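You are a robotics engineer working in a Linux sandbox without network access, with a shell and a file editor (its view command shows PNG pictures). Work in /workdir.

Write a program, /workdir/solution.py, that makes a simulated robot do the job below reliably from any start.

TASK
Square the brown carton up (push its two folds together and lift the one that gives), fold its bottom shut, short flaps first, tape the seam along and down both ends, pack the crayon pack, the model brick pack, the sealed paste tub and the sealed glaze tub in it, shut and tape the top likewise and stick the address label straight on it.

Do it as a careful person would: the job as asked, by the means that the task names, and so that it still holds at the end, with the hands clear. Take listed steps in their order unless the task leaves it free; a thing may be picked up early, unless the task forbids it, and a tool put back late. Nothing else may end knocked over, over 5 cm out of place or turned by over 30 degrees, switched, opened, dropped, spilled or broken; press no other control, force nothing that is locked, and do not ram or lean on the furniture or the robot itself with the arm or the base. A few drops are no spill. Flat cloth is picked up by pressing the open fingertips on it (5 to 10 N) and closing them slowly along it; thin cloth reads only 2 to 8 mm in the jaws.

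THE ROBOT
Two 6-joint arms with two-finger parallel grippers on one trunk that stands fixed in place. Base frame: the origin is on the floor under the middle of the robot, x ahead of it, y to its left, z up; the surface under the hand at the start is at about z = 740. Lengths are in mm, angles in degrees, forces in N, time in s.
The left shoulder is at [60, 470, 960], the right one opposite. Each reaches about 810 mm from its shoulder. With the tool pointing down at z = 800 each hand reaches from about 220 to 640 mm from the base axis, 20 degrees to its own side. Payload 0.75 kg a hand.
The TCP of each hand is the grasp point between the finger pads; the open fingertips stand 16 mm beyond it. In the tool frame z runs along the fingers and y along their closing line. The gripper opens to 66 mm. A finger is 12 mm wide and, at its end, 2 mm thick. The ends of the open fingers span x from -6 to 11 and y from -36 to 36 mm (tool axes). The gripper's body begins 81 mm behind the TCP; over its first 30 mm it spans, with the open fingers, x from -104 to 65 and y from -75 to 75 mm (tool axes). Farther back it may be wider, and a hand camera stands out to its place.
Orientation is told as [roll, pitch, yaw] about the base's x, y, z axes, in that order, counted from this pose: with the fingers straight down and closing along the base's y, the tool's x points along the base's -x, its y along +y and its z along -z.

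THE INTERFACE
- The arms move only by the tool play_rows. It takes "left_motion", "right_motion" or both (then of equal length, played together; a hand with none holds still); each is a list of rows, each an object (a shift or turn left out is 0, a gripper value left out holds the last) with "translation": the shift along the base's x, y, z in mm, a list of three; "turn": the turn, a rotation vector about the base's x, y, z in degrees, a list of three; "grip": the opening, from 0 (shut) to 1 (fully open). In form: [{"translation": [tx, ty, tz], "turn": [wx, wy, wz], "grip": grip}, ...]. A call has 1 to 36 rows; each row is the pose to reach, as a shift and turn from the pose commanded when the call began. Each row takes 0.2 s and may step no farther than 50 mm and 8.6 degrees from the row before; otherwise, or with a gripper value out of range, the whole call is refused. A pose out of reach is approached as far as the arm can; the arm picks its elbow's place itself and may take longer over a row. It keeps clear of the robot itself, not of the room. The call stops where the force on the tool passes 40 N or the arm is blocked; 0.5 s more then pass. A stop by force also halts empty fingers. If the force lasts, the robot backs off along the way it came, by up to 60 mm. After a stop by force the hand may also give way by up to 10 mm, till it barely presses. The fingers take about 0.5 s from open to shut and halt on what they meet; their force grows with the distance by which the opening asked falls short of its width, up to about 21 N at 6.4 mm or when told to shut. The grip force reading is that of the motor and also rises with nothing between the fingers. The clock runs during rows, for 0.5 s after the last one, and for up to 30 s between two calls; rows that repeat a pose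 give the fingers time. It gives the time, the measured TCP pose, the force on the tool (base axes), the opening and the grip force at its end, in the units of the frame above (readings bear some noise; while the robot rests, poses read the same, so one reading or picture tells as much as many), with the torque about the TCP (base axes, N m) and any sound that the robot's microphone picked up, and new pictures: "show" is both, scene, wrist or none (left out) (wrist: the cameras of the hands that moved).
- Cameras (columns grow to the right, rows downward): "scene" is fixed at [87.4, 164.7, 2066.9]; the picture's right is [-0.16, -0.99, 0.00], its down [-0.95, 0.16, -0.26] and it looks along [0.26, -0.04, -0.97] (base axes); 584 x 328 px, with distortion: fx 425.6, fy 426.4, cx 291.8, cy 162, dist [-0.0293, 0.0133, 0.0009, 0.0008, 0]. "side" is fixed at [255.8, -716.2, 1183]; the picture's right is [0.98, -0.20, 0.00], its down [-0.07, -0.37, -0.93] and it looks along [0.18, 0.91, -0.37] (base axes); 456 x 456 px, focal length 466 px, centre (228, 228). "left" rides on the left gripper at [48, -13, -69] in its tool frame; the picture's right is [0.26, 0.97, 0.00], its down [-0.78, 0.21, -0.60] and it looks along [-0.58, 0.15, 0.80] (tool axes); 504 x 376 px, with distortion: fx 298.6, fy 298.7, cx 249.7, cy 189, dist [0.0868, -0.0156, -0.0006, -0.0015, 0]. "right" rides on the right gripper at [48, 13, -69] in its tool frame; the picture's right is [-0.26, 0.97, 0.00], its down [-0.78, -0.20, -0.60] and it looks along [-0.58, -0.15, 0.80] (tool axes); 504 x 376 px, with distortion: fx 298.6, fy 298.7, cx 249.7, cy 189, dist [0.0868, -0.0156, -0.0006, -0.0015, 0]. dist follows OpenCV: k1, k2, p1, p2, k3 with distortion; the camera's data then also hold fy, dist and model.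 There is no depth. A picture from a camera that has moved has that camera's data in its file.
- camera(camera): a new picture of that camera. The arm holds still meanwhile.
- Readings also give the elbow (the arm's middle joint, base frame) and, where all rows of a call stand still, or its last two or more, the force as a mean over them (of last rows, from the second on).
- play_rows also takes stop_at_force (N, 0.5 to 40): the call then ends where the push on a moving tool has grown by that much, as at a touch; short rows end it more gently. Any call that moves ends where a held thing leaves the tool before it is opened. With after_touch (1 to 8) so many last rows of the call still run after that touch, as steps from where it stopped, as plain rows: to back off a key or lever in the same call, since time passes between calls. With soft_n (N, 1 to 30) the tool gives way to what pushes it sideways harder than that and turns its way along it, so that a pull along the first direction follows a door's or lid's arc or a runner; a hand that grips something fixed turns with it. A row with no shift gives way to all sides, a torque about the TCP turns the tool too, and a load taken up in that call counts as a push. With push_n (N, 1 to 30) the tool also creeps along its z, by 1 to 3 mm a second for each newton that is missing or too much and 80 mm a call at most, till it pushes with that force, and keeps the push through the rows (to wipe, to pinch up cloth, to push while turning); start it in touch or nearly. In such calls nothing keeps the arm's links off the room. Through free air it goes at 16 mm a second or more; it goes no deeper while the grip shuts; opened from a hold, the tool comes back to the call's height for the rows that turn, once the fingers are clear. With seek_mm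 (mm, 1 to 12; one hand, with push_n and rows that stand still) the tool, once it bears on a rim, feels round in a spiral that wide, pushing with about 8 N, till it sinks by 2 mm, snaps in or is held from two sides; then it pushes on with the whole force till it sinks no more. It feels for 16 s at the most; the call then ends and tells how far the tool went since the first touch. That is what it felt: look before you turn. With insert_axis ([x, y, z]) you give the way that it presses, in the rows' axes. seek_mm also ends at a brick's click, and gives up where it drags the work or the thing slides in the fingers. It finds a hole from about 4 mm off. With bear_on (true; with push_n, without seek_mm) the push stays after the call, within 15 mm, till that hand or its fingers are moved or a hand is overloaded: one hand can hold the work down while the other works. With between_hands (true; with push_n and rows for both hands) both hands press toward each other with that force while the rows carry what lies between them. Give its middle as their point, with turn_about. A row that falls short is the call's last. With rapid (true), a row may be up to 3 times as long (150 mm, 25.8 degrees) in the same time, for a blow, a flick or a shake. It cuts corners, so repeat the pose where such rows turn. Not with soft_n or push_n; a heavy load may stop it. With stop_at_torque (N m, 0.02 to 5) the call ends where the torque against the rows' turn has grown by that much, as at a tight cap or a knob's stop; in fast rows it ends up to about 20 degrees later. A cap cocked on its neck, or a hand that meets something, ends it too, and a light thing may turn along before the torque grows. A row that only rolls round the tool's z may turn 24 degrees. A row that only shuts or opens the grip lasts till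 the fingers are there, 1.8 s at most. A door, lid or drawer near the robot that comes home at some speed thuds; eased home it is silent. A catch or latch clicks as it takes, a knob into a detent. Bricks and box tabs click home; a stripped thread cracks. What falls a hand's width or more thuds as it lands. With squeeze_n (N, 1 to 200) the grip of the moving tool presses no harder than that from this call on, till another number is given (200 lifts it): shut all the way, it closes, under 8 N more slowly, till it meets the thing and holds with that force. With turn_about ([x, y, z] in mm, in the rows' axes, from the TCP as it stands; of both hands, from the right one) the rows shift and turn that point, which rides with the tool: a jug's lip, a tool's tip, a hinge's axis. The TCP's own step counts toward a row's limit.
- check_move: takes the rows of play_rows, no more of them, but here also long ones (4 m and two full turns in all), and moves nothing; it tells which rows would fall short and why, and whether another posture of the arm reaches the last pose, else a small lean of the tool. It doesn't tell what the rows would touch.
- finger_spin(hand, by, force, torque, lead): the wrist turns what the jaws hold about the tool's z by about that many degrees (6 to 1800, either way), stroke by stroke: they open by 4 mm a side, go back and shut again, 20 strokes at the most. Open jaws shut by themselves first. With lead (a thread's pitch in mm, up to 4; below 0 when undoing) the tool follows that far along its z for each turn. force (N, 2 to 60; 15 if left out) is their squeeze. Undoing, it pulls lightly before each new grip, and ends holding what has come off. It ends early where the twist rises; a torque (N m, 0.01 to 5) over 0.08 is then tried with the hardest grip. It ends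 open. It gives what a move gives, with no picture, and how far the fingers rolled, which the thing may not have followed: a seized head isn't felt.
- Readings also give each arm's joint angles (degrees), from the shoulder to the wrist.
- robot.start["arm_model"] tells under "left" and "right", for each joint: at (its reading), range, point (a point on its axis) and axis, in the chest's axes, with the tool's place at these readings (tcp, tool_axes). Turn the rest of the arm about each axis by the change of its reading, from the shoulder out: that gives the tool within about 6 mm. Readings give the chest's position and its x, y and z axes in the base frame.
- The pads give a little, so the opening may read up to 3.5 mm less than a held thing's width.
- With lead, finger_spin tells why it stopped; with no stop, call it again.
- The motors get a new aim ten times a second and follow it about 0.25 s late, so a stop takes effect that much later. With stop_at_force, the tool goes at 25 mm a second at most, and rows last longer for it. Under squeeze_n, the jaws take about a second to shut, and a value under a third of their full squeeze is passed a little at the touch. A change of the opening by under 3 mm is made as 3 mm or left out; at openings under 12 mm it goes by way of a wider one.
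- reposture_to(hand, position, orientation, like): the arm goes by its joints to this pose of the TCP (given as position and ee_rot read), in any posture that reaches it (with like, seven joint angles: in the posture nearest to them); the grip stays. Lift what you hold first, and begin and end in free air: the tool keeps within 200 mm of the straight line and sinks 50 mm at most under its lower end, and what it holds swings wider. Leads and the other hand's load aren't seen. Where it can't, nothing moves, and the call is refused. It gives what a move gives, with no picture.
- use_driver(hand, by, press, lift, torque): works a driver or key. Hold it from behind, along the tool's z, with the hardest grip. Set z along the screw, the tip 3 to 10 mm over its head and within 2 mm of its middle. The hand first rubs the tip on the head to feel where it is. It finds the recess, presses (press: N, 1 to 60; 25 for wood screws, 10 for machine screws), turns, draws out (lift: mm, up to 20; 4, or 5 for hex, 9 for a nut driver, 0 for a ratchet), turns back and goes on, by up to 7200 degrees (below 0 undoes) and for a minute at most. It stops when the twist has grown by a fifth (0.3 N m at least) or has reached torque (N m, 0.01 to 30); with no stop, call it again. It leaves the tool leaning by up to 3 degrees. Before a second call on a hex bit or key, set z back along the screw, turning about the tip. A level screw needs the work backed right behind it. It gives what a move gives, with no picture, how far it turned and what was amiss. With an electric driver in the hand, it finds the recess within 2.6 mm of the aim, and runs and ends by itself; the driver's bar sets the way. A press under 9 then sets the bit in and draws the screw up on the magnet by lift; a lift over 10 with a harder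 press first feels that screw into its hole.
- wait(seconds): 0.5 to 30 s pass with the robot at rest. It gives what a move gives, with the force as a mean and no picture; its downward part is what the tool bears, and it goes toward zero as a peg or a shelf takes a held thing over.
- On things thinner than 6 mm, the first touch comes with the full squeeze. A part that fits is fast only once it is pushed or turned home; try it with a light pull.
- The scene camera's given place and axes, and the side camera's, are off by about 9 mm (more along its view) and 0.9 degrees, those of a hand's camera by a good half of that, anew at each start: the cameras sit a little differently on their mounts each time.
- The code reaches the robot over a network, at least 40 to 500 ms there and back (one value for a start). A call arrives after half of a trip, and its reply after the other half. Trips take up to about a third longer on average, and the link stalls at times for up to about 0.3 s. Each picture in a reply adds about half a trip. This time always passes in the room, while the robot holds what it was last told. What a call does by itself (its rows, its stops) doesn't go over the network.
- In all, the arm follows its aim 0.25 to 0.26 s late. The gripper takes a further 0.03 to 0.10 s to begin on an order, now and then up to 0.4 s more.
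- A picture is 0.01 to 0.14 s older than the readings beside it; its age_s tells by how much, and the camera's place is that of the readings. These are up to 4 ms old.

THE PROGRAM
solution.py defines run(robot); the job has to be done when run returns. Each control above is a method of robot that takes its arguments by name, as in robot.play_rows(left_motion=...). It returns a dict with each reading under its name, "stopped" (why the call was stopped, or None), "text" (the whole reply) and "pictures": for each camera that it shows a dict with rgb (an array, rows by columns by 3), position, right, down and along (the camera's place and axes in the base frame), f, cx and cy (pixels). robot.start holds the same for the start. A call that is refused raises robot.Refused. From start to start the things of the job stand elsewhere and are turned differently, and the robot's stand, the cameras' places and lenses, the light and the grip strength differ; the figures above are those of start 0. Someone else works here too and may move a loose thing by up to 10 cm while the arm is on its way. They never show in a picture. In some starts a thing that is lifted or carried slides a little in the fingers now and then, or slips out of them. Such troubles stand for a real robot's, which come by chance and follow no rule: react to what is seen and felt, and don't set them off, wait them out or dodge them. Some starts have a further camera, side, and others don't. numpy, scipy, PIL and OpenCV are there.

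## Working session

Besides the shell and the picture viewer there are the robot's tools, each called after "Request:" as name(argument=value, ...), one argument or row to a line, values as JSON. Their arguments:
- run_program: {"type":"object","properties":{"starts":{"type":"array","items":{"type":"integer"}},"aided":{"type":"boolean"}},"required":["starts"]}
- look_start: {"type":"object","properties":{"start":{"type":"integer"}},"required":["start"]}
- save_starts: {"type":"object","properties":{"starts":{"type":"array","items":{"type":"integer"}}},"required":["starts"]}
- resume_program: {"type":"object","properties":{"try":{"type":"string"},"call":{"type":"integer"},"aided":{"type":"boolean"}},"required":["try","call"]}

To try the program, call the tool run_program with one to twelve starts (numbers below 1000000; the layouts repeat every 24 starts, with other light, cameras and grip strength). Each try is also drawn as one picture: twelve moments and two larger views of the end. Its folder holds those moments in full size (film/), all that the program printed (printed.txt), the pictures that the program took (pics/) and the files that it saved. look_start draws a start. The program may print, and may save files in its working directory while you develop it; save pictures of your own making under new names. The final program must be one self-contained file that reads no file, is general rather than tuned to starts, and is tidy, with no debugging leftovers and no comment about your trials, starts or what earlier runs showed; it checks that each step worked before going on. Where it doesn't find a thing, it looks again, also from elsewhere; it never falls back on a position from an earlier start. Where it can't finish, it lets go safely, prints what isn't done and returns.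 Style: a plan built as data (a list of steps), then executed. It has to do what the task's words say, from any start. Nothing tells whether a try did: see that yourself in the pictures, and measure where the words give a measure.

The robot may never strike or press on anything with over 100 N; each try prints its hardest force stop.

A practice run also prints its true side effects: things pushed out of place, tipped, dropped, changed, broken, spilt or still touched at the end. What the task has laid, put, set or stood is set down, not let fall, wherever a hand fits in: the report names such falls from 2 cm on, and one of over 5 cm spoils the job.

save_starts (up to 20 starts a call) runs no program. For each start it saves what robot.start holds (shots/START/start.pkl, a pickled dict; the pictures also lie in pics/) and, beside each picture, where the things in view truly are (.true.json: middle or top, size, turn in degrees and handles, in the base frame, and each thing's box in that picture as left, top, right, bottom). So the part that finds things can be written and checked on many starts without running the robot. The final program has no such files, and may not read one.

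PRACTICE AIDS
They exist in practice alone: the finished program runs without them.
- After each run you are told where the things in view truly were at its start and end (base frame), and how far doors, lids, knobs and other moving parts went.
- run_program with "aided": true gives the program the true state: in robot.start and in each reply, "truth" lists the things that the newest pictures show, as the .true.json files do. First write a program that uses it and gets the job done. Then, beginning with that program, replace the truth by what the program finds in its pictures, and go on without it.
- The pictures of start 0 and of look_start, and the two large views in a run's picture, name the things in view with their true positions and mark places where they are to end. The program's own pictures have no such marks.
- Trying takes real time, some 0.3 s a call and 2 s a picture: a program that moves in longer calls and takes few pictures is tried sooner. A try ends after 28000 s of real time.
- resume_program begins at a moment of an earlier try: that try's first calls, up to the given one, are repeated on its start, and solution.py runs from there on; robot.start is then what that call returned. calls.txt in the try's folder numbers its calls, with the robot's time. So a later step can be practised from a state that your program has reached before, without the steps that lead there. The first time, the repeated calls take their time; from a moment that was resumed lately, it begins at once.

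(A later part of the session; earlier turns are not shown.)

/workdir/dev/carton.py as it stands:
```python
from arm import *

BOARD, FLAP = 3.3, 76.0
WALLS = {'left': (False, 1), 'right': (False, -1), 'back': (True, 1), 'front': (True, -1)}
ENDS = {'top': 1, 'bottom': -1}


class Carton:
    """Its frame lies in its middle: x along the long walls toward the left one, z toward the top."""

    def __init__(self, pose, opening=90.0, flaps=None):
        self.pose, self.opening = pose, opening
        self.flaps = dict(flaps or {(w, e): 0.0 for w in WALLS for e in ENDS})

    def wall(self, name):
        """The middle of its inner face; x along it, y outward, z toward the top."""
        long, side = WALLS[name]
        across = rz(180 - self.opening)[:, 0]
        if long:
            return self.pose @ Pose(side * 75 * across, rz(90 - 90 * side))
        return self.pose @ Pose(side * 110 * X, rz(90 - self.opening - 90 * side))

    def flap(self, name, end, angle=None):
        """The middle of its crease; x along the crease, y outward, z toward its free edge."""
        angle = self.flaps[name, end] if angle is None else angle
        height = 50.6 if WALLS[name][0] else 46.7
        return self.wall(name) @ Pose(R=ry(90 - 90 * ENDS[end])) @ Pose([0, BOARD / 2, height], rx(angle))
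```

```bash
cd /workdir; cat src/arm.py src/carton.py
```

```text
import numpy as np, cv2
from scipy.optimize import least_squares
from scipy.spatial.transform import Rotation

A = np.array
X, Y, Z = np.eye(3)
DOWN = np.diag([-1.0, 1.0, -1.0])
TABLE = 740.0


def unit(v):
    v = np.asarray(v, float)
    return v / np.linalg.norm(v)


def rx(a):
    c, s = np.cos(np.radians(a)), np.sin(np.radians(a))
    return A([[1.0, 0, 0], [0, c, -s], [0, s, c]])


def ry(a):
    c, s = np.cos(np.radians(a)), np.sin(np.radians(a))
    return A([[c, 0, s], [0, 1.0, 0], [-s, 0, c]])


def rz(a):
    c, s = np.cos(np.radians(a)), np.sin(np.radians(a))
    return A([[c, -s, 0], [s, c, 0], [0, 0, 1.0]])


def turn(w):
    return cv2.Rodrigues(np.radians(np.asarray(w, float)))[0]


def turn_of(R):
    return np.degrees(Rotation.from_matrix(R).as_rotvec())


def wrap(a, period=360.0):
    return (a + period / 2) % period - period / 2


class Pose:
    """A place (mm) and three axes (the columns of R)."""

    def __init__(self, p=(0, 0, 0), R=None):
        self.p = np.asarray(p, float)
        self.R = np.eye(3) if R is None else R

    def __matmul__(self, other):
        return Pose(self.p + self.R @ other.p, self.R @ other.R)

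    def __call__(self, points):
        return self.p + np.asarray(points, float) @ self.R.T

    def __add__(self, shift):
        return Pose(self.p + np.asarray(shift, float), self.R)

    def inv(self):
        return Pose(-self.R.T @ self.p, self.R.T)

    def toward(self, other, share):
        return Pose(self.p + (other.p - self.p) * share, turn(turn_of(other.R @ self.R.T) * share) @ self.R)

    def apart(self, other):
        return np.linalg.norm(other.p - self.p), np.linalg.norm(turn_of(other.R @ self.R.T))


def axes(z, y):
    """Tool axes with the fingers along z and the closing line as near to y as may be."""
    z = unit(z)
    y = unit(np.asarray(y, float) - z * (z @ y))
    return np.column_stack([np.cross(y, z), y, z])


def tilt(bearing, angle, roll=0):
    """Tool axes with the fingers tipped from straight down toward a bearing."""
    return rz(bearing) @ ry(-angle) @ DOWN @ rz(roll)


def tip_at(place, R, x=2.8, y=0.0):
    """The pose that brings a point at the fingers' ends to this place."""
    return Pose(A(place, float) - R @ A([x, y, 16]), R)


def bearing_of(v):
    return np.degrees(np.arctan2(v[1], v[0]))


class Failed(Exception):
    pass


class Unreachable(Failed):
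    pass


class Stopped(Failed):
    pass


LIMITS = A([[-175, 175], [-104, 70], [8, 178], [-175, 175], [-105, 126], [-175, 175]], float)
UPPER, FORE, HAND = np.hypot(60, 300), 300.0, 199.7
GIVE = A([.69, .16, .15, .7, .5, 6.0])
FRICTION, LOAD_FRICTION = A([.1, .2, .33, .22, .22, 0]), A([0, .6, 0, 0, 0, 0])


class Arm:
    def __init__(self, name):
        self.name = name
        self.side = 1.0 if name == 'right' else -1.0
        self.shoulder = A([60, -470 * self.side, 960.0])
        self.error = np.zeros(11)
        along = unit([-.5765, -.152 * self.side, .8028])
        self.mount = Pose([48.1, 12.8 * self.side, -69.7], axes(along, np.cross(along, [-.2556 * self.side, .9668, 0])))
        self.q = self.goal = self.aim = None
        self.trim = np.zeros(6)
        self.gap = 66.0
        self.force = np.zeros(3)
        self.take(None)

    def take(self, name, carried=(), load=None, point=(2.8, 0, 16)):
        """What the hand holds: its balls, its mass and the middle of that, and the point that it presses with (tool axes)."""
        self.holds, self.carried, self.load, self.point = name, A(carried, float).reshape(-1, 4), load, A(point, float)

    def chain(self, q):
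        g = self.side
        upper = rz(g * q[0]) @ ry(q[1])
        fore = upper @ ry(q[2])
        elbow = self.shoulder + upper @ A([60, 0, 300.0])
        wrist = elbow + fore[:, 2] * FORE
        rolled = fore @ rz(g * q[3])
        R = rolled @ ry(q[4]) @ rz(g * q[5])
        joints = [g * Z, upper[:, 1], upper[:, 1], g * fore[:, 2], rolled[:, 1], g * R[:, 2]]
        return Pose(wrist + R[:, 2] * HAND, R), elbow, wrist, joints

    def solve(self, pose, near):
        w = pose.p - pose.R[:, 2] * HAND - self.shoulder
        d = np.linalg.norm(w)
        if not 60 < d < UPPER + FORE - .01:
            raise Unreachable(self.name)
        swing = np.degrees(np.arctan2(w[1], w[0]))
        lean = np.degrees(np.arctan2(np.hypot(w[0], w[1]), w[2]))
        lift = lean - np.degrees(np.arccos((UPPER ** 2 + d * d - FORE ** 2) / (2 * UPPER * d)) + np.arctan2(60, 300))
        fore = lean + np.degrees(np.arccos((FORE ** 2 + d * d - UPPER ** 2) / (2 * FORE * d)))
        M = (rz(swing) @ ry(fore)).T @ pose.R
        bend = np.degrees(np.arccos(np.clip(M[2, 2], -1, 1)))
        roll, spin = np.degrees(np.arctan2([M[1, 2], M[2, 1]], [M[0, 2], -M[2, 0]])) * self.side
        both = [A([swing * self.side, lift, fore - lift, wrap(roll + k), s * bend, wrap(spin + k)])
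                for s, k in ((1, 0), (-1, 180))]
        return min(both, key=lambda q: np.abs(q - near)[3:].sum())

    def base(self, error):
        R = turn([error[9], error[10], 0])
        return Pose(self.shoulder - R @ self.shoulder + error[6:9], R)

    def fk(self, q, error=None):
        error = self.error if error is None else error
        return self.base(error) @ self.chain(q + error[:6])[0]

    def ik(self, pose, near=None):
        near = A([0, 0, 0, 0, 60.0, 0]) if near is None else near
        return self.solve(self.base(self.error).inv() @ pose, near + self.error[:6]) - self.error[:6]

    def sag(self, q, force=np.zeros(3)):
        """How far the joints give under the arm's weight, its load and a force that it exerts."""
        tool, elbow, wrist, joints = self.chain(q)
        loads = [(-7.8 * Z, self.shoulder * .35 + elbow * .65, 1), (-7.4 * Z, elbow * .45 + wrist * .55, 2),
                 (-6.9 * Z, tool([-15, 0, -130]), 5), (-force, tool(self.point), 5)]
        if self.load:
            loads.append((-9.81 * self.load[0] * Z, tool(self.load[1]), 5))
        pivots = A([self.shoulder, self.shoulder, elbow, wrist, wrist, wrist])
        torque = sum((np.cross(at - pivots, f) * joints).sum(1) * (np.arange(6) <= last) for f, at, last in loads)
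        return GIVE * torque / 1000

    def motor_aim(self, q, force, drift=0.0):
        """What to command so that the joints get to q, drifting that way (-1 to 1) against their friction."""
        sag = self.sag(q, force)
        return self.chain(q - sag + (FRICTION + LOAD_FRICTION * np.abs(sag)) * drift + self.trim)[0]

    @property
    def pose(self):
        return self.fk(self.q)

    @property
    def target(self):
        return self.fk(self.goal)


def room(q):
    return np.minimum(q - LIMITS[:, 0], LIMITS[:, 1] - q).min()


class Rig:
    def __init__(self, robot):
        self.robot = robot
        self.L, self.R = Arm('left'), Arm('right')
        self.arms = (self.L, self.R)
        self.stopped, self.sounds = None, ''
        self.read(robot.start)
        for arm in self.arms:
            arm.goal = arm.q
            arm.aim = arm.chain(arm.q - arm.sag(arm.q))[0]

    def read(self, reply):
        self.reply = reply
        for arm in self.arms:
            q = np.delete(A(reply[arm.name + '_joint angles'], float), 2)
            R = Rotation.from_euler('xyz', reply[arm.name + '_ee_rot'], degrees=True).as_matrix() @ DOWN
            try:
                fine = arm.solve(Pose(reply[arm.name + '_position'], R), q)
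            except Unreachable:
                fine = q
            arm.q = fine if np.abs(fine - q).max() < .4 else q
            arm.gap = reply[arm.name + '_finger_gap']

    def sync(self, arm, q):
        """Command a pose outright, so that the shifts which follow start from a known one."""
        aim = arm.motor_aim(q, arm.force) if np.abs(q - arm.q).max() < 12 else None
        arm.goal = q if aim else arm.q
        aim = aim or arm.motor_aim(arm.q, arm.force)
        angles = Rotation.from_matrix(aim.R @ DOWN).as_euler('xyz', degrees=True)
        try:
            self.read(self.robot.reposture_to(hand=arm.name, position=aim.p.tolist(), orientation=angles.tolist(), like=np.insert(arm.goal, 2, 0).tolist()))
        except self.robot.Refused:
            if not self.stopped:
                return
        arm.aim = aim

    def play(self, tracks, grips=None, hold=0, forces=None, persist=4, **options):
        """tracks: each arm's joint angles, row by row; forces: what each is to exert by the end, or stage by stage."""
        count = max(len(t) for t in tracks.values())
        rows = {}
        for arm, track in tracks.items():
            track = list(track) + [track[-1]] * (count + hold - len(track))
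            given = np.vstack([arm.force, (forces or {}).get(arm, arm.force)])
            at = np.arange(1, len(track) + 1) / count * (len(given) - 1)
            ramp = np.column_stack([np.interp(at, range(len(given)), f) for f in given.T])
            rows[arm], drift = [(arm.goal, arm.force, arm.aim)], np.zeros(6)
            for q, force in zip(track, ramp):
                drift = np.clip(drift + (q - rows[arm][-1][0]) / .06, -1, 1)
                rows[arm].append((q, force, arm.motor_aim(q, force, drift)))
        for i in range(count + hold, 0, -1):
            parts = int(max(max(A(r[i - 1][2].apart(r[i][2])) / [48, 8.3]) for r in rows.values())) + 1
            for r in rows.values():
                (q0, _, aim0), (q, force, aim) = r[i - 1:i + 1]
                r[i:i] = [(q0 + (q - q0) * k / parts, force, aim0.toward(aim, k / parts)) for k in range(1, parts)]
        self.sounds = ''
        done, count = 1, len(rows[arm])
        while done < count:
            end = min(count, done + 34)
            for arm in rows:
                end = next((i for i in range(done + 1, end) if arm.aim.apart(rows[arm][i][2])[1] > 165), end)
            call = {}
            for arm in rows:
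                arm.goal, arm.force, last = rows[arm][end - 1]
                aims = [row[2] for row in rows[arm][done:end]] + [last, arm.motor_aim(arm.goal, arm.force)]
                grip = {'grip': float(np.clip(grips[arm] / 66, 0, 1))} if grips and arm in grips else {}
                call[arm.name + '_motion'] = [dict(translation=(aim.p - arm.aim.p).tolist(), turn=turn_of(aim.R @ arm.aim.R.T).tolist(), **grip) for aim in aims]
                arm.aim = aims[-1]
            self.read(self.robot.play_rows(**call, **options))
            self.stopped = self.reply['stopped']
            self.sounds += ''.join(line for line in self.reply['text'].splitlines() if line.startswith('heard'))
            if not self.stopped:
                done = end
            elif 'left the tool' in self.stopped and persist and not any(arm.holds and self.empty(arm) for arm in rows):
                done = min(done + int(self.stopped.split()[3]) - 1, count - 1)
                for arm in self.arms:
                    if arm in rows:
                        arm.goal, arm.force, _ = rows[arm][done - 1]
                    self.sync(arm, arm.goal)
                persist -= 1
            else:
                for arm in self.arms if 'measured one' in self.stopped else rows:
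                    arm.force, arm.trim = np.zeros(3), np.zeros(6)
                    self.sync(arm, arm.q)
                raise Stopped(self.stopped)

    def empty(self, arm):
        return arm.gap < 8

    def tracks(self, paths, speed, spin):
        paths = {arm: list(p) if isinstance(p, (list, tuple)) else [p] for arm, p in paths.items()}
        legs = max(len(p) for p in paths.values())
        paths = {arm: [arm.target] + p + [p[-1]] * (legs - len(p)) for arm, p in paths.items()}
        tracks = {arm: [arm.goal] for arm in paths}
        for i in range(legs):
            n = max(max(d / speed, a / spin) for d, a in (p[i].apart(p[i + 1]) for p in paths.values()))
            n = max(1, int(np.ceil(n * 5)))
            for arm, p in paths.items():
                for k in range(1, n + 1):
                    q = arm.ik(p[i].toward(p[i + 1], k / n), tracks[arm][-1])
                    if room(q) < 0 or np.abs(q - tracks[arm][-1]).max() > 40:
                        raise Unreachable(f'{arm.name} {q.round()}')
                    tracks[arm].append(q)
        return {arm: t[1:] for arm, t in tracks.items()}

    def move(self, paths, speed=100, spin=25, **options):
        self.play(self.tracks(paths, speed, spin), **options)

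    def swing(self, goals, **options):
        """Straight in joint space."""
        n = 1
        for arm, q in goals.items():
            arm.trim = np.zeros(6)
            poses = [arm.fk(arm.goal + (q - arm.goal) * u) for u in np.linspace(0, 1, 11)]
            n = max(n, max(max(d / 30, a / 6) for d, a in (a.apart(b) for a, b in zip(poses, poses[1:]))) * 10)
        n = int(np.ceil(n))
        self.play({arm: [arm.goal + (q - arm.goal) * k / n for k in range(1, n + 1)] for arm, q in goals.items()}, **options)

    def settle(self, *arms, tries=3, within=1.0):
        for _ in range(tries):
            off = [arm for arm in arms if any(A(arm.pose.apart(arm.target)) > [within, .4])]
            if not off:
                break
            for arm in off:
                arm.trim = arm.trim + np.clip(arm.goal - arm.q, -3, 3)
            self.play({arm: [arm.goal] for arm in off}, hold=1)

    def grip(self, gaps, hold=3, **options):
        self.play({arm: [arm.goal] for arm in gaps}, grips=gaps, hold=hold, **options)
from arm import *

# ---------------------------------------------------------------- the carton

BOARD, FLAP = 3.3, 76.0
LENGTH, WIDTH, HEIGHT = 226.6, 156.6, 104.6
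WALLS = {'left': (False, 1), 'right': (False, -1), 'back': (True, 1), 'front': (True, -1)}
LONG, SHORT = ('front', 'back'), ('left', 'right')
ENDS = {'top': 1, 'bottom': -1}
CORNERS = A([(x, y, z) for x in (-.5, .5) for y in (-.5, .5) for z in (-.5, .5)])


def border(points):
    """A face's lines, anticlockwise as seen from outside: start, end and a point within."""
    return np.stack([points, np.roll(points, -1, 0), np.broadcast_to(points.mean(0), points.shape)], 1)


class Block:
    def __init__(self, pose, size):
        self.pose, self.size = pose, A(size, float)

    @property
    def corners(self):
        return self.pose(CORNERS * self.size)

    def rim(self, spacing=12):
        """Points along its edges."""
        corners = self.corners
        edges = [(corners[i], corners[i | bit]) for i in range(8) for bit in (1, 2, 4) if not i & bit]
        return np.vstack([np.linspace(a, b, int(np.linalg.norm(b - a) / spacing) + 2) for a, b in edges])

    def distance(self, points):
        over = np.abs(self.pose.inv()(points)) - self.size / 2
        return (np.linalg.norm(np.maximum(over, 0), axis=1) + np.minimum(over.max(1), 0)).min(initial=1e3)

    @property
    def borders(self):
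        """Those of its two faces across y; each face's low one comes first."""
        return np.vstack([border(self.corners[face]) for face in ([0, 4, 5, 1], [6, 2, 3, 7])])


class Carton:
    """Its frame lies in its middle: x along the long walls toward the left one, z toward the top."""

    def __init__(self, pose, opening=90.0, flaps=None):
        self.pose, self.opening = pose, opening
        self.flaps = dict(flaps or {(w, e): 0.0 for w in WALLS for e in ENDS})

    def at(self, pose):
        return Carton(pose, self.opening, self.flaps)

    def opened(self, opening, anchor):
        """At another opening, with the anchor wall where it is."""
        other = Carton(self.pose, opening, self.flaps)
        return other.at(self.pose + (self.wall(anchor).p - other.wall(anchor).p))

    def turned_over(self):
        """The same carton with its ends, and its long walls, named the other way round."""
        swap = {'top': 'bottom', 'bottom': 'top', 'front': 'back', 'back': 'front'}
        return Carton(self.pose @ Pose(R=rx(180)), 180 - self.opening, {(swap.get(w, w), swap[e]): a for (w, e), a in self.flaps.items()})

    def set(self, walls, angle):
        self.flaps.update({(wall, 'top'): angle for wall in walls})

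    def angles(self, walls):
        return A([self.flaps[wall, 'top'] for wall in walls])

    @property
    def corners(self):
        return np.vstack([block.corners for block in self.blocks().values()])

    @property
    def hull(self):
        corners = self.pose.inv()(self.corners)
        return Block(self.pose @ Pose((corners.max(0) + corners.min(0)) / 2), np.ptp(corners, axis=0))

    def wall(self, name):
        """The middle of its inner face; x along it, y outward, z toward the top."""
        long, side = WALLS[name]
        across = rz(180 - self.opening)[:, 0]
        if long:
            return self.pose @ Pose(side * 75 * across, rz(90 - 90 * side))
        return self.pose @ Pose(side * 110 * X, rz(90 - self.opening - 90 * side))

    def flap(self, name, end, angle=None):
        """The middle of its crease; x along the crease, y outward, z toward its free edge."""
        angle = self.flaps[name, end] if angle is None else angle
        height = 50.6 if name in LONG else 46.7
        return self.wall(name) @ Pose(R=ry(90 - 90 * ENDS[end])) @ Pose([0, BOARD / 2, height], rx(angle))

    def leaf(self, name, end, angle=None):
        return Block(self.flap(name, end, angle) @ Pose([0, 0, FLAP / 2]), [213.2 if name in LONG else 143.2, BOARD, FLAP])

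    def blocks(self):
        found = {}
        for name in WALLS:
            found[name] = Block(self.wall(name) @ Pose([0, BOARD / 2, 0]), [220, BOARD, 101.2] if name in LONG else [150, BOARD, 93.4])
            for end in ENDS:
                found[name, end] = self.leaf(name, end)
        return found

    def shape(self, like=None):
        """Its lines, without those along folds that lie flat in like, and the blocks that may hide them."""
        like, blocks, lines = like or self, self.blocks(), []
        for key, block in blocks.items():
            if key in WALLS:
                plain = [k for k, end in ((0, 'bottom'), (2, 'top')) if abs(like.flaps[key, end]) < 20]
                plain += [1 if key in LONG else 3] if like.opening < 20 else []
            else:
                plain = [0] if abs(like.flaps[key]) < 20 else []
            lines.append(np.delete(block.borders, plain + [4 + (4 - k) % 4 for k in plain], 0))
        return np.vstack(lines), list(blocks.values())
```

```bash
cd /workdir; cat src/sight.py src/things.py src/world.py
```

```text
from carton import *

# ---------------------------------------------------------------- pictures, and shapes fitted to their edges

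# Ranges of hue, saturation and brightness, and the mix of red, green and blue that falls where the tint ends.
TINTS = {'card': ((15, 42), (.27, 1), (30, 255), (1.1, -.5, -.6)),
         'orange': ((18, 39), (.7, 1), (60, 255), (1, 0, -1)),
         'red': ((-15, 14), (.55, 1), (45, 255), (1, -1.3, .3)),
         'yellow': ((38, 56), (.6, 1), (70, 255), (0, 1, -1)),
         'blue': ((200, 232), (.55, 1), (45, 255), (-1, 0, 1)),
         'green': ((80, 130), (.42, 1), (35, 255), (-.8, 1.2, -.4)),
         'white': ((-30, 330), (0, .2), (150, 255), (0, .3, .4)),
         'black': ((-30, 330), (0, 1), (0, 62), (-.3, -.4, -.3))}
SLOPES = 16


class View:
    """A picture freed of its lens's distortion; pose holds the camera's right, down and along."""

    def __init__(self, picture, pose):
        self.pose = pose
        self.f, self.centre = A([picture['f'], picture.get('fy', picture['f'])]), A([picture['cx'], picture['cy']])
        K = A([[self.f[0], 0, self.centre[0]], [0, self.f[1], self.centre[1]], [0, 0, 1]])
        self.size = A(picture['rgb'].shape[1::-1])
        maps = cv2.initUndistortRectifyMap(K, A(picture.get('dist', np.zeros(5)), float), None, K, tuple(self.size), cv2.CV_32FC1)
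        self.rgb = cv2.remap(np.ascontiguousarray(picture['rgb']), *maps, cv2.INTER_CUBIC, borderMode=cv2.BORDER_REPLICATE)
        self.hsv = cv2.cvtColor(cv2.GaussianBlur(self.rgb.astype(np.float32), (0, 0), .8), cv2.COLOR_RGB2HSV)
        self.hidden = np.any([(m < 9) | (m > n - 4) for m, n in zip(maps, self.size)], 0).astype(np.uint8)
        self.known_edges = {}

    def project(self, points):
        seen = (points - self.pose.p) @ self.pose.R
        return seen[..., :2] / np.maximum(seen[..., 2:], 5) * self.f + self.centre

    def depth(self, points):
        return (points - self.pose.p) @ self.pose.R[:, 2]

    def on_level(self, pixels, z):
        rays = np.insert((pixels - self.centre) / self.f, 2, 1, axis=-1) @ self.pose.R.T
        return self.pose.p + rays * ((z - self.pose.p[2]) / np.minimum(rays[..., 2:], -1e-3))

    def sample(self, image, pixels):
        at = np.clip(np.rint(pixels), 0, self.size - 1).astype(int)
        return image[at[..., 1], at[..., 0]]

    def shows(self, points):
        pixels = self.project(points)
        inside = ((pixels > 3) & (pixels < self.size - 4)).all(-1)
        return inside & (self.depth(points) > 20) & (self.sample(self.hidden, pixels) == 0)

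    def hide_hull(self, points):
        hull = cv2.convexHull(np.clip(self.project(points), -4000, 4000).astype(np.int32))
        cv2.fillConvexPoly(self.hidden, hull, 1)
        cv2.polylines(self.hidden, [hull], True, 1, 7)

    def hide_balls(self, middles, radii):
        for (u, v), depth, radius in zip(self.project(middles), self.depth(middles), radii):
            if depth > radius + 20:
                cv2.circle(self.hidden, (int(u), int(v)), int(radius * self.f[0] / depth + 3), 1, -1)

    def tinted(self, tint):
        shades = (self.hsv[..., 0] + 30) % 360 - 30, self.hsv[..., 1], self.hsv[..., 2]
        return np.all([(low <= s) & (s <= high + 1e-3) for s, (low, high) in zip(shades, TINTS[tint])], 0)

    def edges(self, tint):
        if tint not in self.known_edges:
            self.known_edges[tint] = Edges(self, tint)
        return self.known_edges[tint]


class Edges:
    """The points where a tint ends, with a table of the nearest one for each pixel and direction."""

    def __init__(self, view, tint):
        self.view = view
        signal = cv2.GaussianBlur(view.rgb.astype(np.float32) @ A(TINTS[tint][3], np.float32), (0, 0), 1)
        gx, gy = (cv2.Scharr(signal, -1, *d) / -32 for d in ((1, 0), (0, 1)))
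        power, slope = np.hypot(gx, gy), np.arctan2(gy, gx)
        u, v = np.meshgrid(*(np.arange(n, dtype=np.float32) for n in view.size))
        back, ahead = (cv2.remap(power, u + k * np.cos(slope), v + k * np.sin(slope), cv2.INTER_LINEAR) for k in (-1, 1))
        floor = np.maximum(max(1.4, 3.2 * np.median(power)), .25 * cv2.dilate(power, np.ones((7, 7))))
        near_tint = cv2.dilate(view.tinted(tint).astype(np.uint8), np.ones((7, 7))) > 0
        keep = (power > back) & (power >= ahead) & (power > floor) & near_tint & (view.hidden == 0)
        _, chains, sizes, _ = cv2.connectedComponentsWithStats(keep.astype(np.uint8))
        keep &= sizes[chains, 4] >= 7
        keep[0, 0] = True
        shift = np.clip(.5 * (back - ahead)[keep] / np.minimum((back + ahead - 2 * power)[keep], -1e-6), -.7, .7)
        self.points = np.column_stack([u[keep] + shift * np.cos(slope[keep]), v[keep] + shift * np.sin(slope[keep])])
        self.points[0] = -1000
        self.nearest = np.zeros((SLOPES, *keep.shape), np.int32)
        for k in range(SLOPES):
            chosen = np.abs(wrap(np.degrees(slope[keep]) - k * 360 / SLOPES)) < 25
            chosen[0] = True
            free = np.ones(keep.shape, np.uint8)
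            free[keep] = ~chosen
            labels = cv2.distanceTransformWithLabels(free, cv2.DIST_L2, 5, labelType=cv2.DIST_LABEL_PIXEL)[1]
            self.nearest[k] = np.flatnonzero(chosen)[labels - 1]

    def misses(self, pixels, normals):
        """For points of a line: how far the nearest like edge lies across it, and how far in all."""
        k = np.rint(np.arctan2(normals[..., 1], normals[..., 0]) / 2 / np.pi * SLOPES).astype(int) % SLOPES
        at = np.clip(np.rint(pixels), 0, self.view.size - 1).astype(int)
        off = self.points[self.nearest[k, at[..., 1], at[..., 0]]] - pixels
        across = (off * normals).sum(-1)
        along = np.abs(off[..., 0] * normals[..., 1] - off[..., 1] * normals[..., 0])
        return across, np.hypot(across, np.maximum(along - 1.5, 0))


def unscreened(eye, points, blocks):
    """Which points no block hides from the eye."""
    if not blocks:
        return np.ones(len(points), bool)
    middles, turns = A([b.pose.p for b in blocks]), A([b.pose.R for b in blocks])
    halves = A([b.size / 2 - .25 for b in blocks])[:, None]
    start, way = (eye - middles[:, None]) @ turns, (points - eye) @ turns + 1e-9
    first, second = (-halves - start) / way, (halves - start) / way
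    enter, leave = np.minimum(first, second).max(2), np.maximum(first, second).min(2)
    return ~((enter < leave) & (enter < 1) & (leave > 0)).any(0)


def dots_on(view, lines, blocks, spacing=4, chosen=True):
    """Dots along those parts of the lines that show: line numbers, shares of the line, and the way outward in the picture."""
    ends = view.project(lines)
    run = ends[:, 1] - ends[:, 0]
    length = np.linalg.norm(run, axis=1)
    normal = np.cross(lines[:, 1] - lines[:, 0], lines[:, 2] - lines[:, 0])
    facing = (normal * (view.pose.p - lines[:, 0])).sum(1) > 0
    counts = np.where(chosen & facing & (view.depth(lines) > 20).all(1) & (length > 1), np.minimum(length / spacing + np.arange(len(lines)) * .618 % 1, 150), 0).astype(int)
    number = np.repeat(np.arange(len(lines)), counts)
    share = (np.arange(len(number)) - np.repeat(np.cumsum(counts) - counts, counts) + .5) / counts[number]
    points = spots(lines, number, share)
    keep = view.shows(points)
    keep[keep] = unscreened(view.pose.p, points[keep], blocks)
    number = number[keep]
    return number, share[keep], run[number, ::-1] * [-1, 1] / length[number, None]


def spots(lines, number, share):
    return lines[..., number, 0, :] * (1 - share[:, None]) + lines[..., number, 1, :] * share[:, None]


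def closeness(distance, blur):
    return np.exp(-.5 * np.minimum(distance / blur, 8) ** 2)


def support(sights, lines, blocks, blur=1.5):
    """How many dots of the lines lie on edges, and how many show at all."""
    found = shown = 0
    for edges, chosen in sights:
        number, share, normals = dots_on(edges.view, lines, blocks, chosen=chosen)
        found += closeness(edges.misses(edges.view.project(spots(lines, number, share)), normals)[1], blur).sum()
        shown += len(number)
    return found, shown


class Fit:
    """Finds the x, expected within spread of 0, at which the lines of shape(x) lie on the pictures' edges.

    Each sight pairs a picture's edges with a choice of the lines that belong on them."""

    def __init__(self, sights, shape, spread, search=True, start=None):
        self.sights, self.shape, self.spread = sights, shape, A(spread, float)
        self.x = np.zeros(len(spread)) if start is None else A(start, float)
        self.sureness = np.zeros((len(spread),) * 2)
        if search:
            self.search(self.spread)
            self.search(self.spread / 4)
        for blurs in ((3, 2, 1.5, 1), (1.5, 1, 1, .8)):
            self.linearise(3)
            self.x = self.x + self.descend(np.zeros((1, len(self.x))), blurs)[0]
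        self.found, self.shown = support(sights, *shape(self.x))
        self.share = self.found / max(self.shown, 1)

    def linearise(self, spacing):
        lines, blocks = self.shape(self.x)
        rates = A([self.shape(self.x + step * .05)[0] - lines for step in np.eye(len(self.x))]) / .05
        self.parts = []
        for edges, chosen in self.sights:
            number, share, normals = dots_on(edges.view, lines, blocks, spacing, chosen)
            points, rate = spots(lines, number, share), spots(rates, number, share)
            pull = ((edges.view.project(points + rate * .05) - edges.view.project(points)) * normals).sum(-1) / .05
            self.parts.append((edges, points, rate, normals, pull))
        self.pull = np.hstack([part[-1] for part in self.parts])

    def misses(self, steps):
        pairs = [edges.misses(edges.view.project(points + np.tensordot(steps, rate, 1)), normals) for edges, points, rate, normals, _ in self.parts]
        return [np.hstack(column) for column in zip(*pairs)]

    def worth(self, steps, blur):
        return closeness(self.misses(steps)[1], blur).sum(1) - .5 * (((self.x + steps) / self.spread) ** 2).sum(1)

    def descend(self, steps, blurs):
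        for blur in blurs:
            across, distance = self.misses(steps)
            weighed = (1 + (distance / blur / 1.6) ** 2)[:, None] ** -2 * self.pull / blur ** 2
            self.sureness = weighed[0] @ self.pull.T
            slope = (weighed @ across[..., None])[..., 0] - (self.x + steps) / self.spread ** 2
            steps = steps + np.linalg.solve(weighed @ self.pull.T + np.diag(self.spread ** -2), slope[..., None])[..., 0]
        return steps

    def search(self, spread):
        self.linearise(8)
        if not self.pull.size:
            return
        blur = np.clip(np.sqrt(((self.pull * spread[:, None]) ** 2).sum(0).mean()) / 3, 2.5, 9)
        steps = np.random.default_rng(1).normal(size=(1500, len(spread))) * spread * np.linspace(0, 1.5, 1500)[:, None] ** .4
        worth = np.concatenate([self.worth(part, blur) for part in np.split(steps, 5)])
        steps = self.descend(steps[np.r_[0, np.argsort(-worth)[:40]]], np.geomspace(blur, 1.2, 9))
        self.x = self.x + steps[self.worth(steps, 1.5).argmax()]


def nudged(pose, x):
    """The pose shifted along x and y, turned about the vertical, raised, and tipped about x and y."""
    x = np.r_[x, np.zeros(6 - len(x))]
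    return Pose(pose.p + x[[0, 1, 3]], turn([x[4], x[5], 0]) @ rz(x[2]) @ pose.R)


def ring(radius, z, middle=(0, 0), count=32):
    return A([radius * rz(a)[:, 0] for a in np.arange(count) * 360 / count]) + [*middle, z]


def outline(view, points):
    """The lines round a convex body as this view sees it."""
    hull = cv2.convexHull(view.project(points).astype(np.float32), clockwise=True, returnPoints=False)[:, 0]
    return border(points[hull])


FINGER_CUTS = ((16, -2.1, 7.7, .3, 2.8), (-20, -14.4, 15.3, 3.5, 17.5), (-60, -24, 24, 3, 33))


def finger_corners(gap, side, cuts=FINGER_CUTS):
    return A([(x, side * (gap / 2 + y), z) for z, *ends in cuts for x in ends[:2] for y in ends[2:]])


def find_mount(picture, mount, gap):
    """Where the camera sits on its hand, from the outlines of the open fingers."""
    view = View(picture, mount)
    for spread in (5, 1.5):
        lines = np.vstack([outline(view, finger_corners(gap, side, FINGER_CUTS[:2])) for side in (-1, 1)])
        lines = lines[lines[:, :2, 2].max(1) > 0]
        fit = Fit([(view.edges('black'), True)], lambda x: (lines - x, []), [spread] * 3)
        view.pose = view.pose + fit.x
    return view.pose, fit
from sight import *

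# ---------------------------------------------------------------- the rigid things, as convex parts of one tint each

CELL = 3.0
GRID = np.stack(np.meshgrid(np.arange(120, 860, CELL), np.arange(-680, 620, CELL), [0], indexing='ij'), -1)[:, :, 0]


def cuboid(size, middle=(0, 0, 0)):
    return CORNERS * size + middle


def drum(radius, low, high, middle=(0, 0)):
    return np.vstack([ring(radius, z, middle) for z in (low, high)])


class Body:
    def __init__(self, level, period, bulk, *parts, prints=()):
        """level: its origin's usual height; period: the turn after which it looks the same; bulk: blocks that fill it."""
        self.level, self.period, self.bulk, self.parts, self.prints = level, period, bulk, parts, prints
        self.size, self.middle = bulk[0].size, np.mean([points.mean(0) for _, points in parts], 0)

    def blocks(self, pose):
        return [Block(pose @ block.pose, block.size) for block in self.bulk]

    def spot(self, view, near=None, within=1e4, rest=None):
        """The pose at which its colours match the picture best, and how well, up to 1."""
        rest = rest or Pose([0, 0, self.level])
        patches = [(tint, rest(points)) for tint, points in self.parts + self.prints]
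        half = int(max(np.linalg.norm(points[:, :2], axis=1).max() for _, points in patches) / CELL) + 6
        seen = {}
        for tint, points in patches:
            grid = GRID + [0, 0, points[:, 2].max()]
            seen[tint] = np.float32(np.where(view.shows(grid), view.sample(view.tinted(tint), view.project(grid)), .3))
        allowed = True if near is None else np.linalg.norm(GRID[..., :2] - near[:2], axis=2) < within
        found = []
        for yaw in np.arange(0, self.period, 8):
            plan = np.zeros((2 * half + 1,) * 2, np.uint8)
            for tint, points in patches:
                corners = np.int32(np.rint((points @ rz(yaw).T)[:, 1::-1] / CELL * 16 + half * 16))
                cv2.fillConvexPoly(plan, cv2.convexHull(corners), list(seen).index(tint) + 1, shift=4)
            score = 1
            for k, level in enumerate(seen.values()):
                own = np.float32(plan == k + 1)
                beside = cv2.dilate(own, np.ones((11, 11))) - cv2.dilate(own, np.ones((3, 3)))
                match = cv2.filter2D(level, -1, own / own.sum() - beside / beside.sum(), borderType=cv2.BORDER_CONSTANT)
                score *= np.maximum(match, 0) ** (1 / len(seen))
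            score = score * allowed
            found.append((score.max(), score.argmax(), yaw))
        score, cell, yaw = max(found)
        return Pose(GRID.reshape(-1, 3)[cell], rz(yaw)) @ rest, score

    def fit(self, views, pose, spread, move=nudged, screens=()):
        """The pose at which its outlines lie on the pictures' edges, and the fit."""
        x = np.zeros(len(spread))
        for search in (True, False):
            now = move(pose, x)
            pieces = [(view.edges(tint), now.inv()(outline(view, now(points)))) for view in views for tint, points in self.parts]
            lines = np.vstack([piece for _, piece in pieces])
            owner = np.repeat(range(len(pieces)), [len(piece) for _, piece in pieces])
            sights = [(edges, owner == k) for k, (edges, _) in enumerate(pieces)]
            fit = Fit(sights, lambda x: (move(pose, x)(lines), list(screens)), spread, search, x)
            x = fit.x
        return move(pose, x), fit


def pack(tint, size, label):
    top = size[2] / 2 * Z
    return Body(TRAY + top[2], 180, [Block(Pose(), size)], (tint, cuboid(size)), (tint, cuboid([*size[:2], 0], top)),
                prints=(('white', cuboid([*label, 0], top)),))


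def tub(tint, width, height):
    return Body(TRAY + height / 2, 1, [Block(Pose(), [width, width, height])], (tint, drum(width / 2, height / 2 - 9, height / 2)))


TRAY, ROLL = TABLE + 8, (-105.5, 60.5)
GUN_BULK = [Block(Pose([-229, 33.5, -6]), [130, 22, 46]), Block(Pose([-30, 12, 0]), [84, 52, 58]), Block(Pose([-130, 30, -26]), [110, 70, 6])]
GUN_BULK += [Block(Pose([*ROLL, 0], rz(a)), [104, 42, 58]) for a in (0, 45, 90, 135)]
ITEMS = {'crayon pack': pack('red', [100, 46, 20], [76, 28]), 'model brick pack': pack('yellow', [72, 46, 34], [54, 28]),
         'paste tub': tub('blue', 52, 40), 'glaze tub': tub('green', 42, 38)}
THINGS = {**ITEMS,
          'tape gun': Body(TABLE + 29, 360, GUN_BULK, ('orange', drum(53.5, -24, 24, ROLL)), ('red', ring(37, 24, ROLL)),
                           ('red', cuboid([130, 21, 34], [-229, 33.5, 0]))),
          'label': Body(TABLE + 75, 360, [Block(Pose([26, 0, -37.5]), [118, 120, 75])],
                        ('black', cuboid([110, 120, 70], [30, 0, -36])), ('white', cuboid([114, 76, 0])))}
GUN_HEAD = Body(0, 360, GUN_BULK, ('orange', drum(53.5, -24, 24, ROLL)), ('orange', drum(12.3, -24, 24)))
from things import *

# ---------------------------------------------------------------- keeping clear

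FINGER = A([(14.5, -.5, 6, 1.6, 1.5), (11, -1.2, 6.3, 2.6, 2.3), (6, -2.3, 6.6, 4, 3.2), (0, -3.5, 7, 5.5, 4.2), (-9, -5.3, 7.5, 7.8, 5.5),
            (-20, -7.5, 8.3, 10.5, 7), (-33, -8, 9, 13, 10), (-49, -9, 9, 15, 13), (-67, -10, 10, 16, 15)])
BODY = A([(0, y, -96, 17) for y in range(-60, 61, 20)] + [(50, y, -82, 18) for y in (-8, 8)]
         + [(35, 0, -108, 22), (-45, 0, -112, 27), (-82, 0, -112, 28), (0, 0, -125, 36), (0, 0, -160, 36), (0, 0, -200, 42)], float)


def finger_balls(gap):
    return A([(x, side * (gap / 2 + y), z, r) for z, *xs, y, r in FINGER for x in xs for side in (-1, 1)])


def balls(arm, q, gap, fingers=True, load=True):
    """The arm, its hand and what that holds, as balls: middles and radii."""
    tool, elbow, wrist, _ = arm.chain(q + arm.error[:6])
    hand = np.vstack([BODY] + [finger_balls(gap)] * fingers + [arm.carried] * load)
    links = [elbow + (end - elbow) * k for end, ks in ((wrist, (0, .17, .34, .5, .67, .84)), (arm.shoulder, (.2, .4, .6, .8))) for k in ks]
    return arm.base(arm.error)(np.vstack([tool(hand[:, :3]), links])), np.r_[hand[:, 3], [36] * len(links)]


class Space:
    """What one arm has to keep clear of."""

    def __init__(self, arm, blocks, other=None, gap=None):
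        self.arm, self.gap = arm, arm.gap if gap is None else gap
        self.middles = A([b.pose.p for b in blocks])
        self.axes = A([b.pose.R for b in blocks])
        self.halves = A([b.size / 2 for b in blocks])
        self.other = other

    def to_blocks(self, points):
        over = np.abs((points - self.middles[:, None]) @ self.axes) - self.halves[:, None]
        return np.linalg.norm(np.maximum(over, 0), axis=2) + np.minimum(over.max(2), 0)

    def distances(self, q, fingers=True):
        points, radii = balls(self.arm, q, self.gap, fingers)
        found = (self.to_blocks(points) - radii).min(1)
        if self.other is None:
            return found
        return np.r_[found, (np.linalg.norm(points[:, None] - self.other[0], axis=2) - self.other[1] - radii[:, None]).min()]

    def clearance(self, q, fingers=True):
        return self.distances(q, fingers).min()

    def clearance_of(self, pose, gap):
        """That of the fingers alone, at this pose of the hand."""
        fingers = finger_balls(gap)
        return (self.to_blocks(pose(fingers[:, :3])) - fingers[:, 3]).min()

    def free(self, a, b, need):
        """Whether the straight way in joint space keeps the clearance that need asks for."""
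        reach = np.abs(b - a) @ [12, 12, 9, 4, 4.5, 2]
        done = 0.0
        while done < 1:
            q = a + (b - a) * done
            spare = self.clearance(q) - need(q)
            if spare < 0:
                return False
            done += max(spare, 6) / max(reach, 1)
        return True

    def route(self, start, goal, margin=25):
        """Joint angles to pass through, found by growing a tree from either end."""
        weight = A([3, 3, 2, .7, 1, .5])
        ends = [(q, self.clearance(q) - 1.5, self.arm.fk(q).p) for q in (start, goal)]

        def need(q):
            p = self.arm.fk(q).p
            return min([margin] + [c + .12 * np.linalg.norm(p - at) for _, c, at in ends])

        if self.free(start, goal, need):
            return [goal]
        chance = np.random.default_rng(0)
        trees = [[(start, None)], [(goal, None)]]
        for i in range(1500):
            aim = np.clip(start + (goal - start) * chance.random() + chance.normal(size=6) * (15 + i / 8) * A([.6, .6, .6, 1, 1, 1]), *(LIMITS + [4, -4]).T)
            tips = []
            for tree in trees:
                near = min(tree, key=lambda node: np.linalg.norm((node[0] - aim) * weight))
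                for share in (1, .4, .15):
                    q = near[0] + (aim - near[0]) * share
                    if self.free(near[0], q, need):
                        tree.append((q, near))
                        tips += tree[-1:] if share == 1 else []
                        break
            if len(tips) == 2:
                way = branch(tips[0])[::-1] + branch(tips[1])[1:]
                short = [0]
                while short[-1] < len(way) - 1:
                    short.append(next(k for k in range(len(way) - 1, short[-1], -1) if k == short[-1] + 1 or self.free(way[short[-1]], way[k], need)))
                return [way[k] for k in short[1:]]
        raise Unreachable(f'no free way for the {self.arm.name} arm')


def branch(node):
    return [node[0]] + branch(node[1]) if node else []
```

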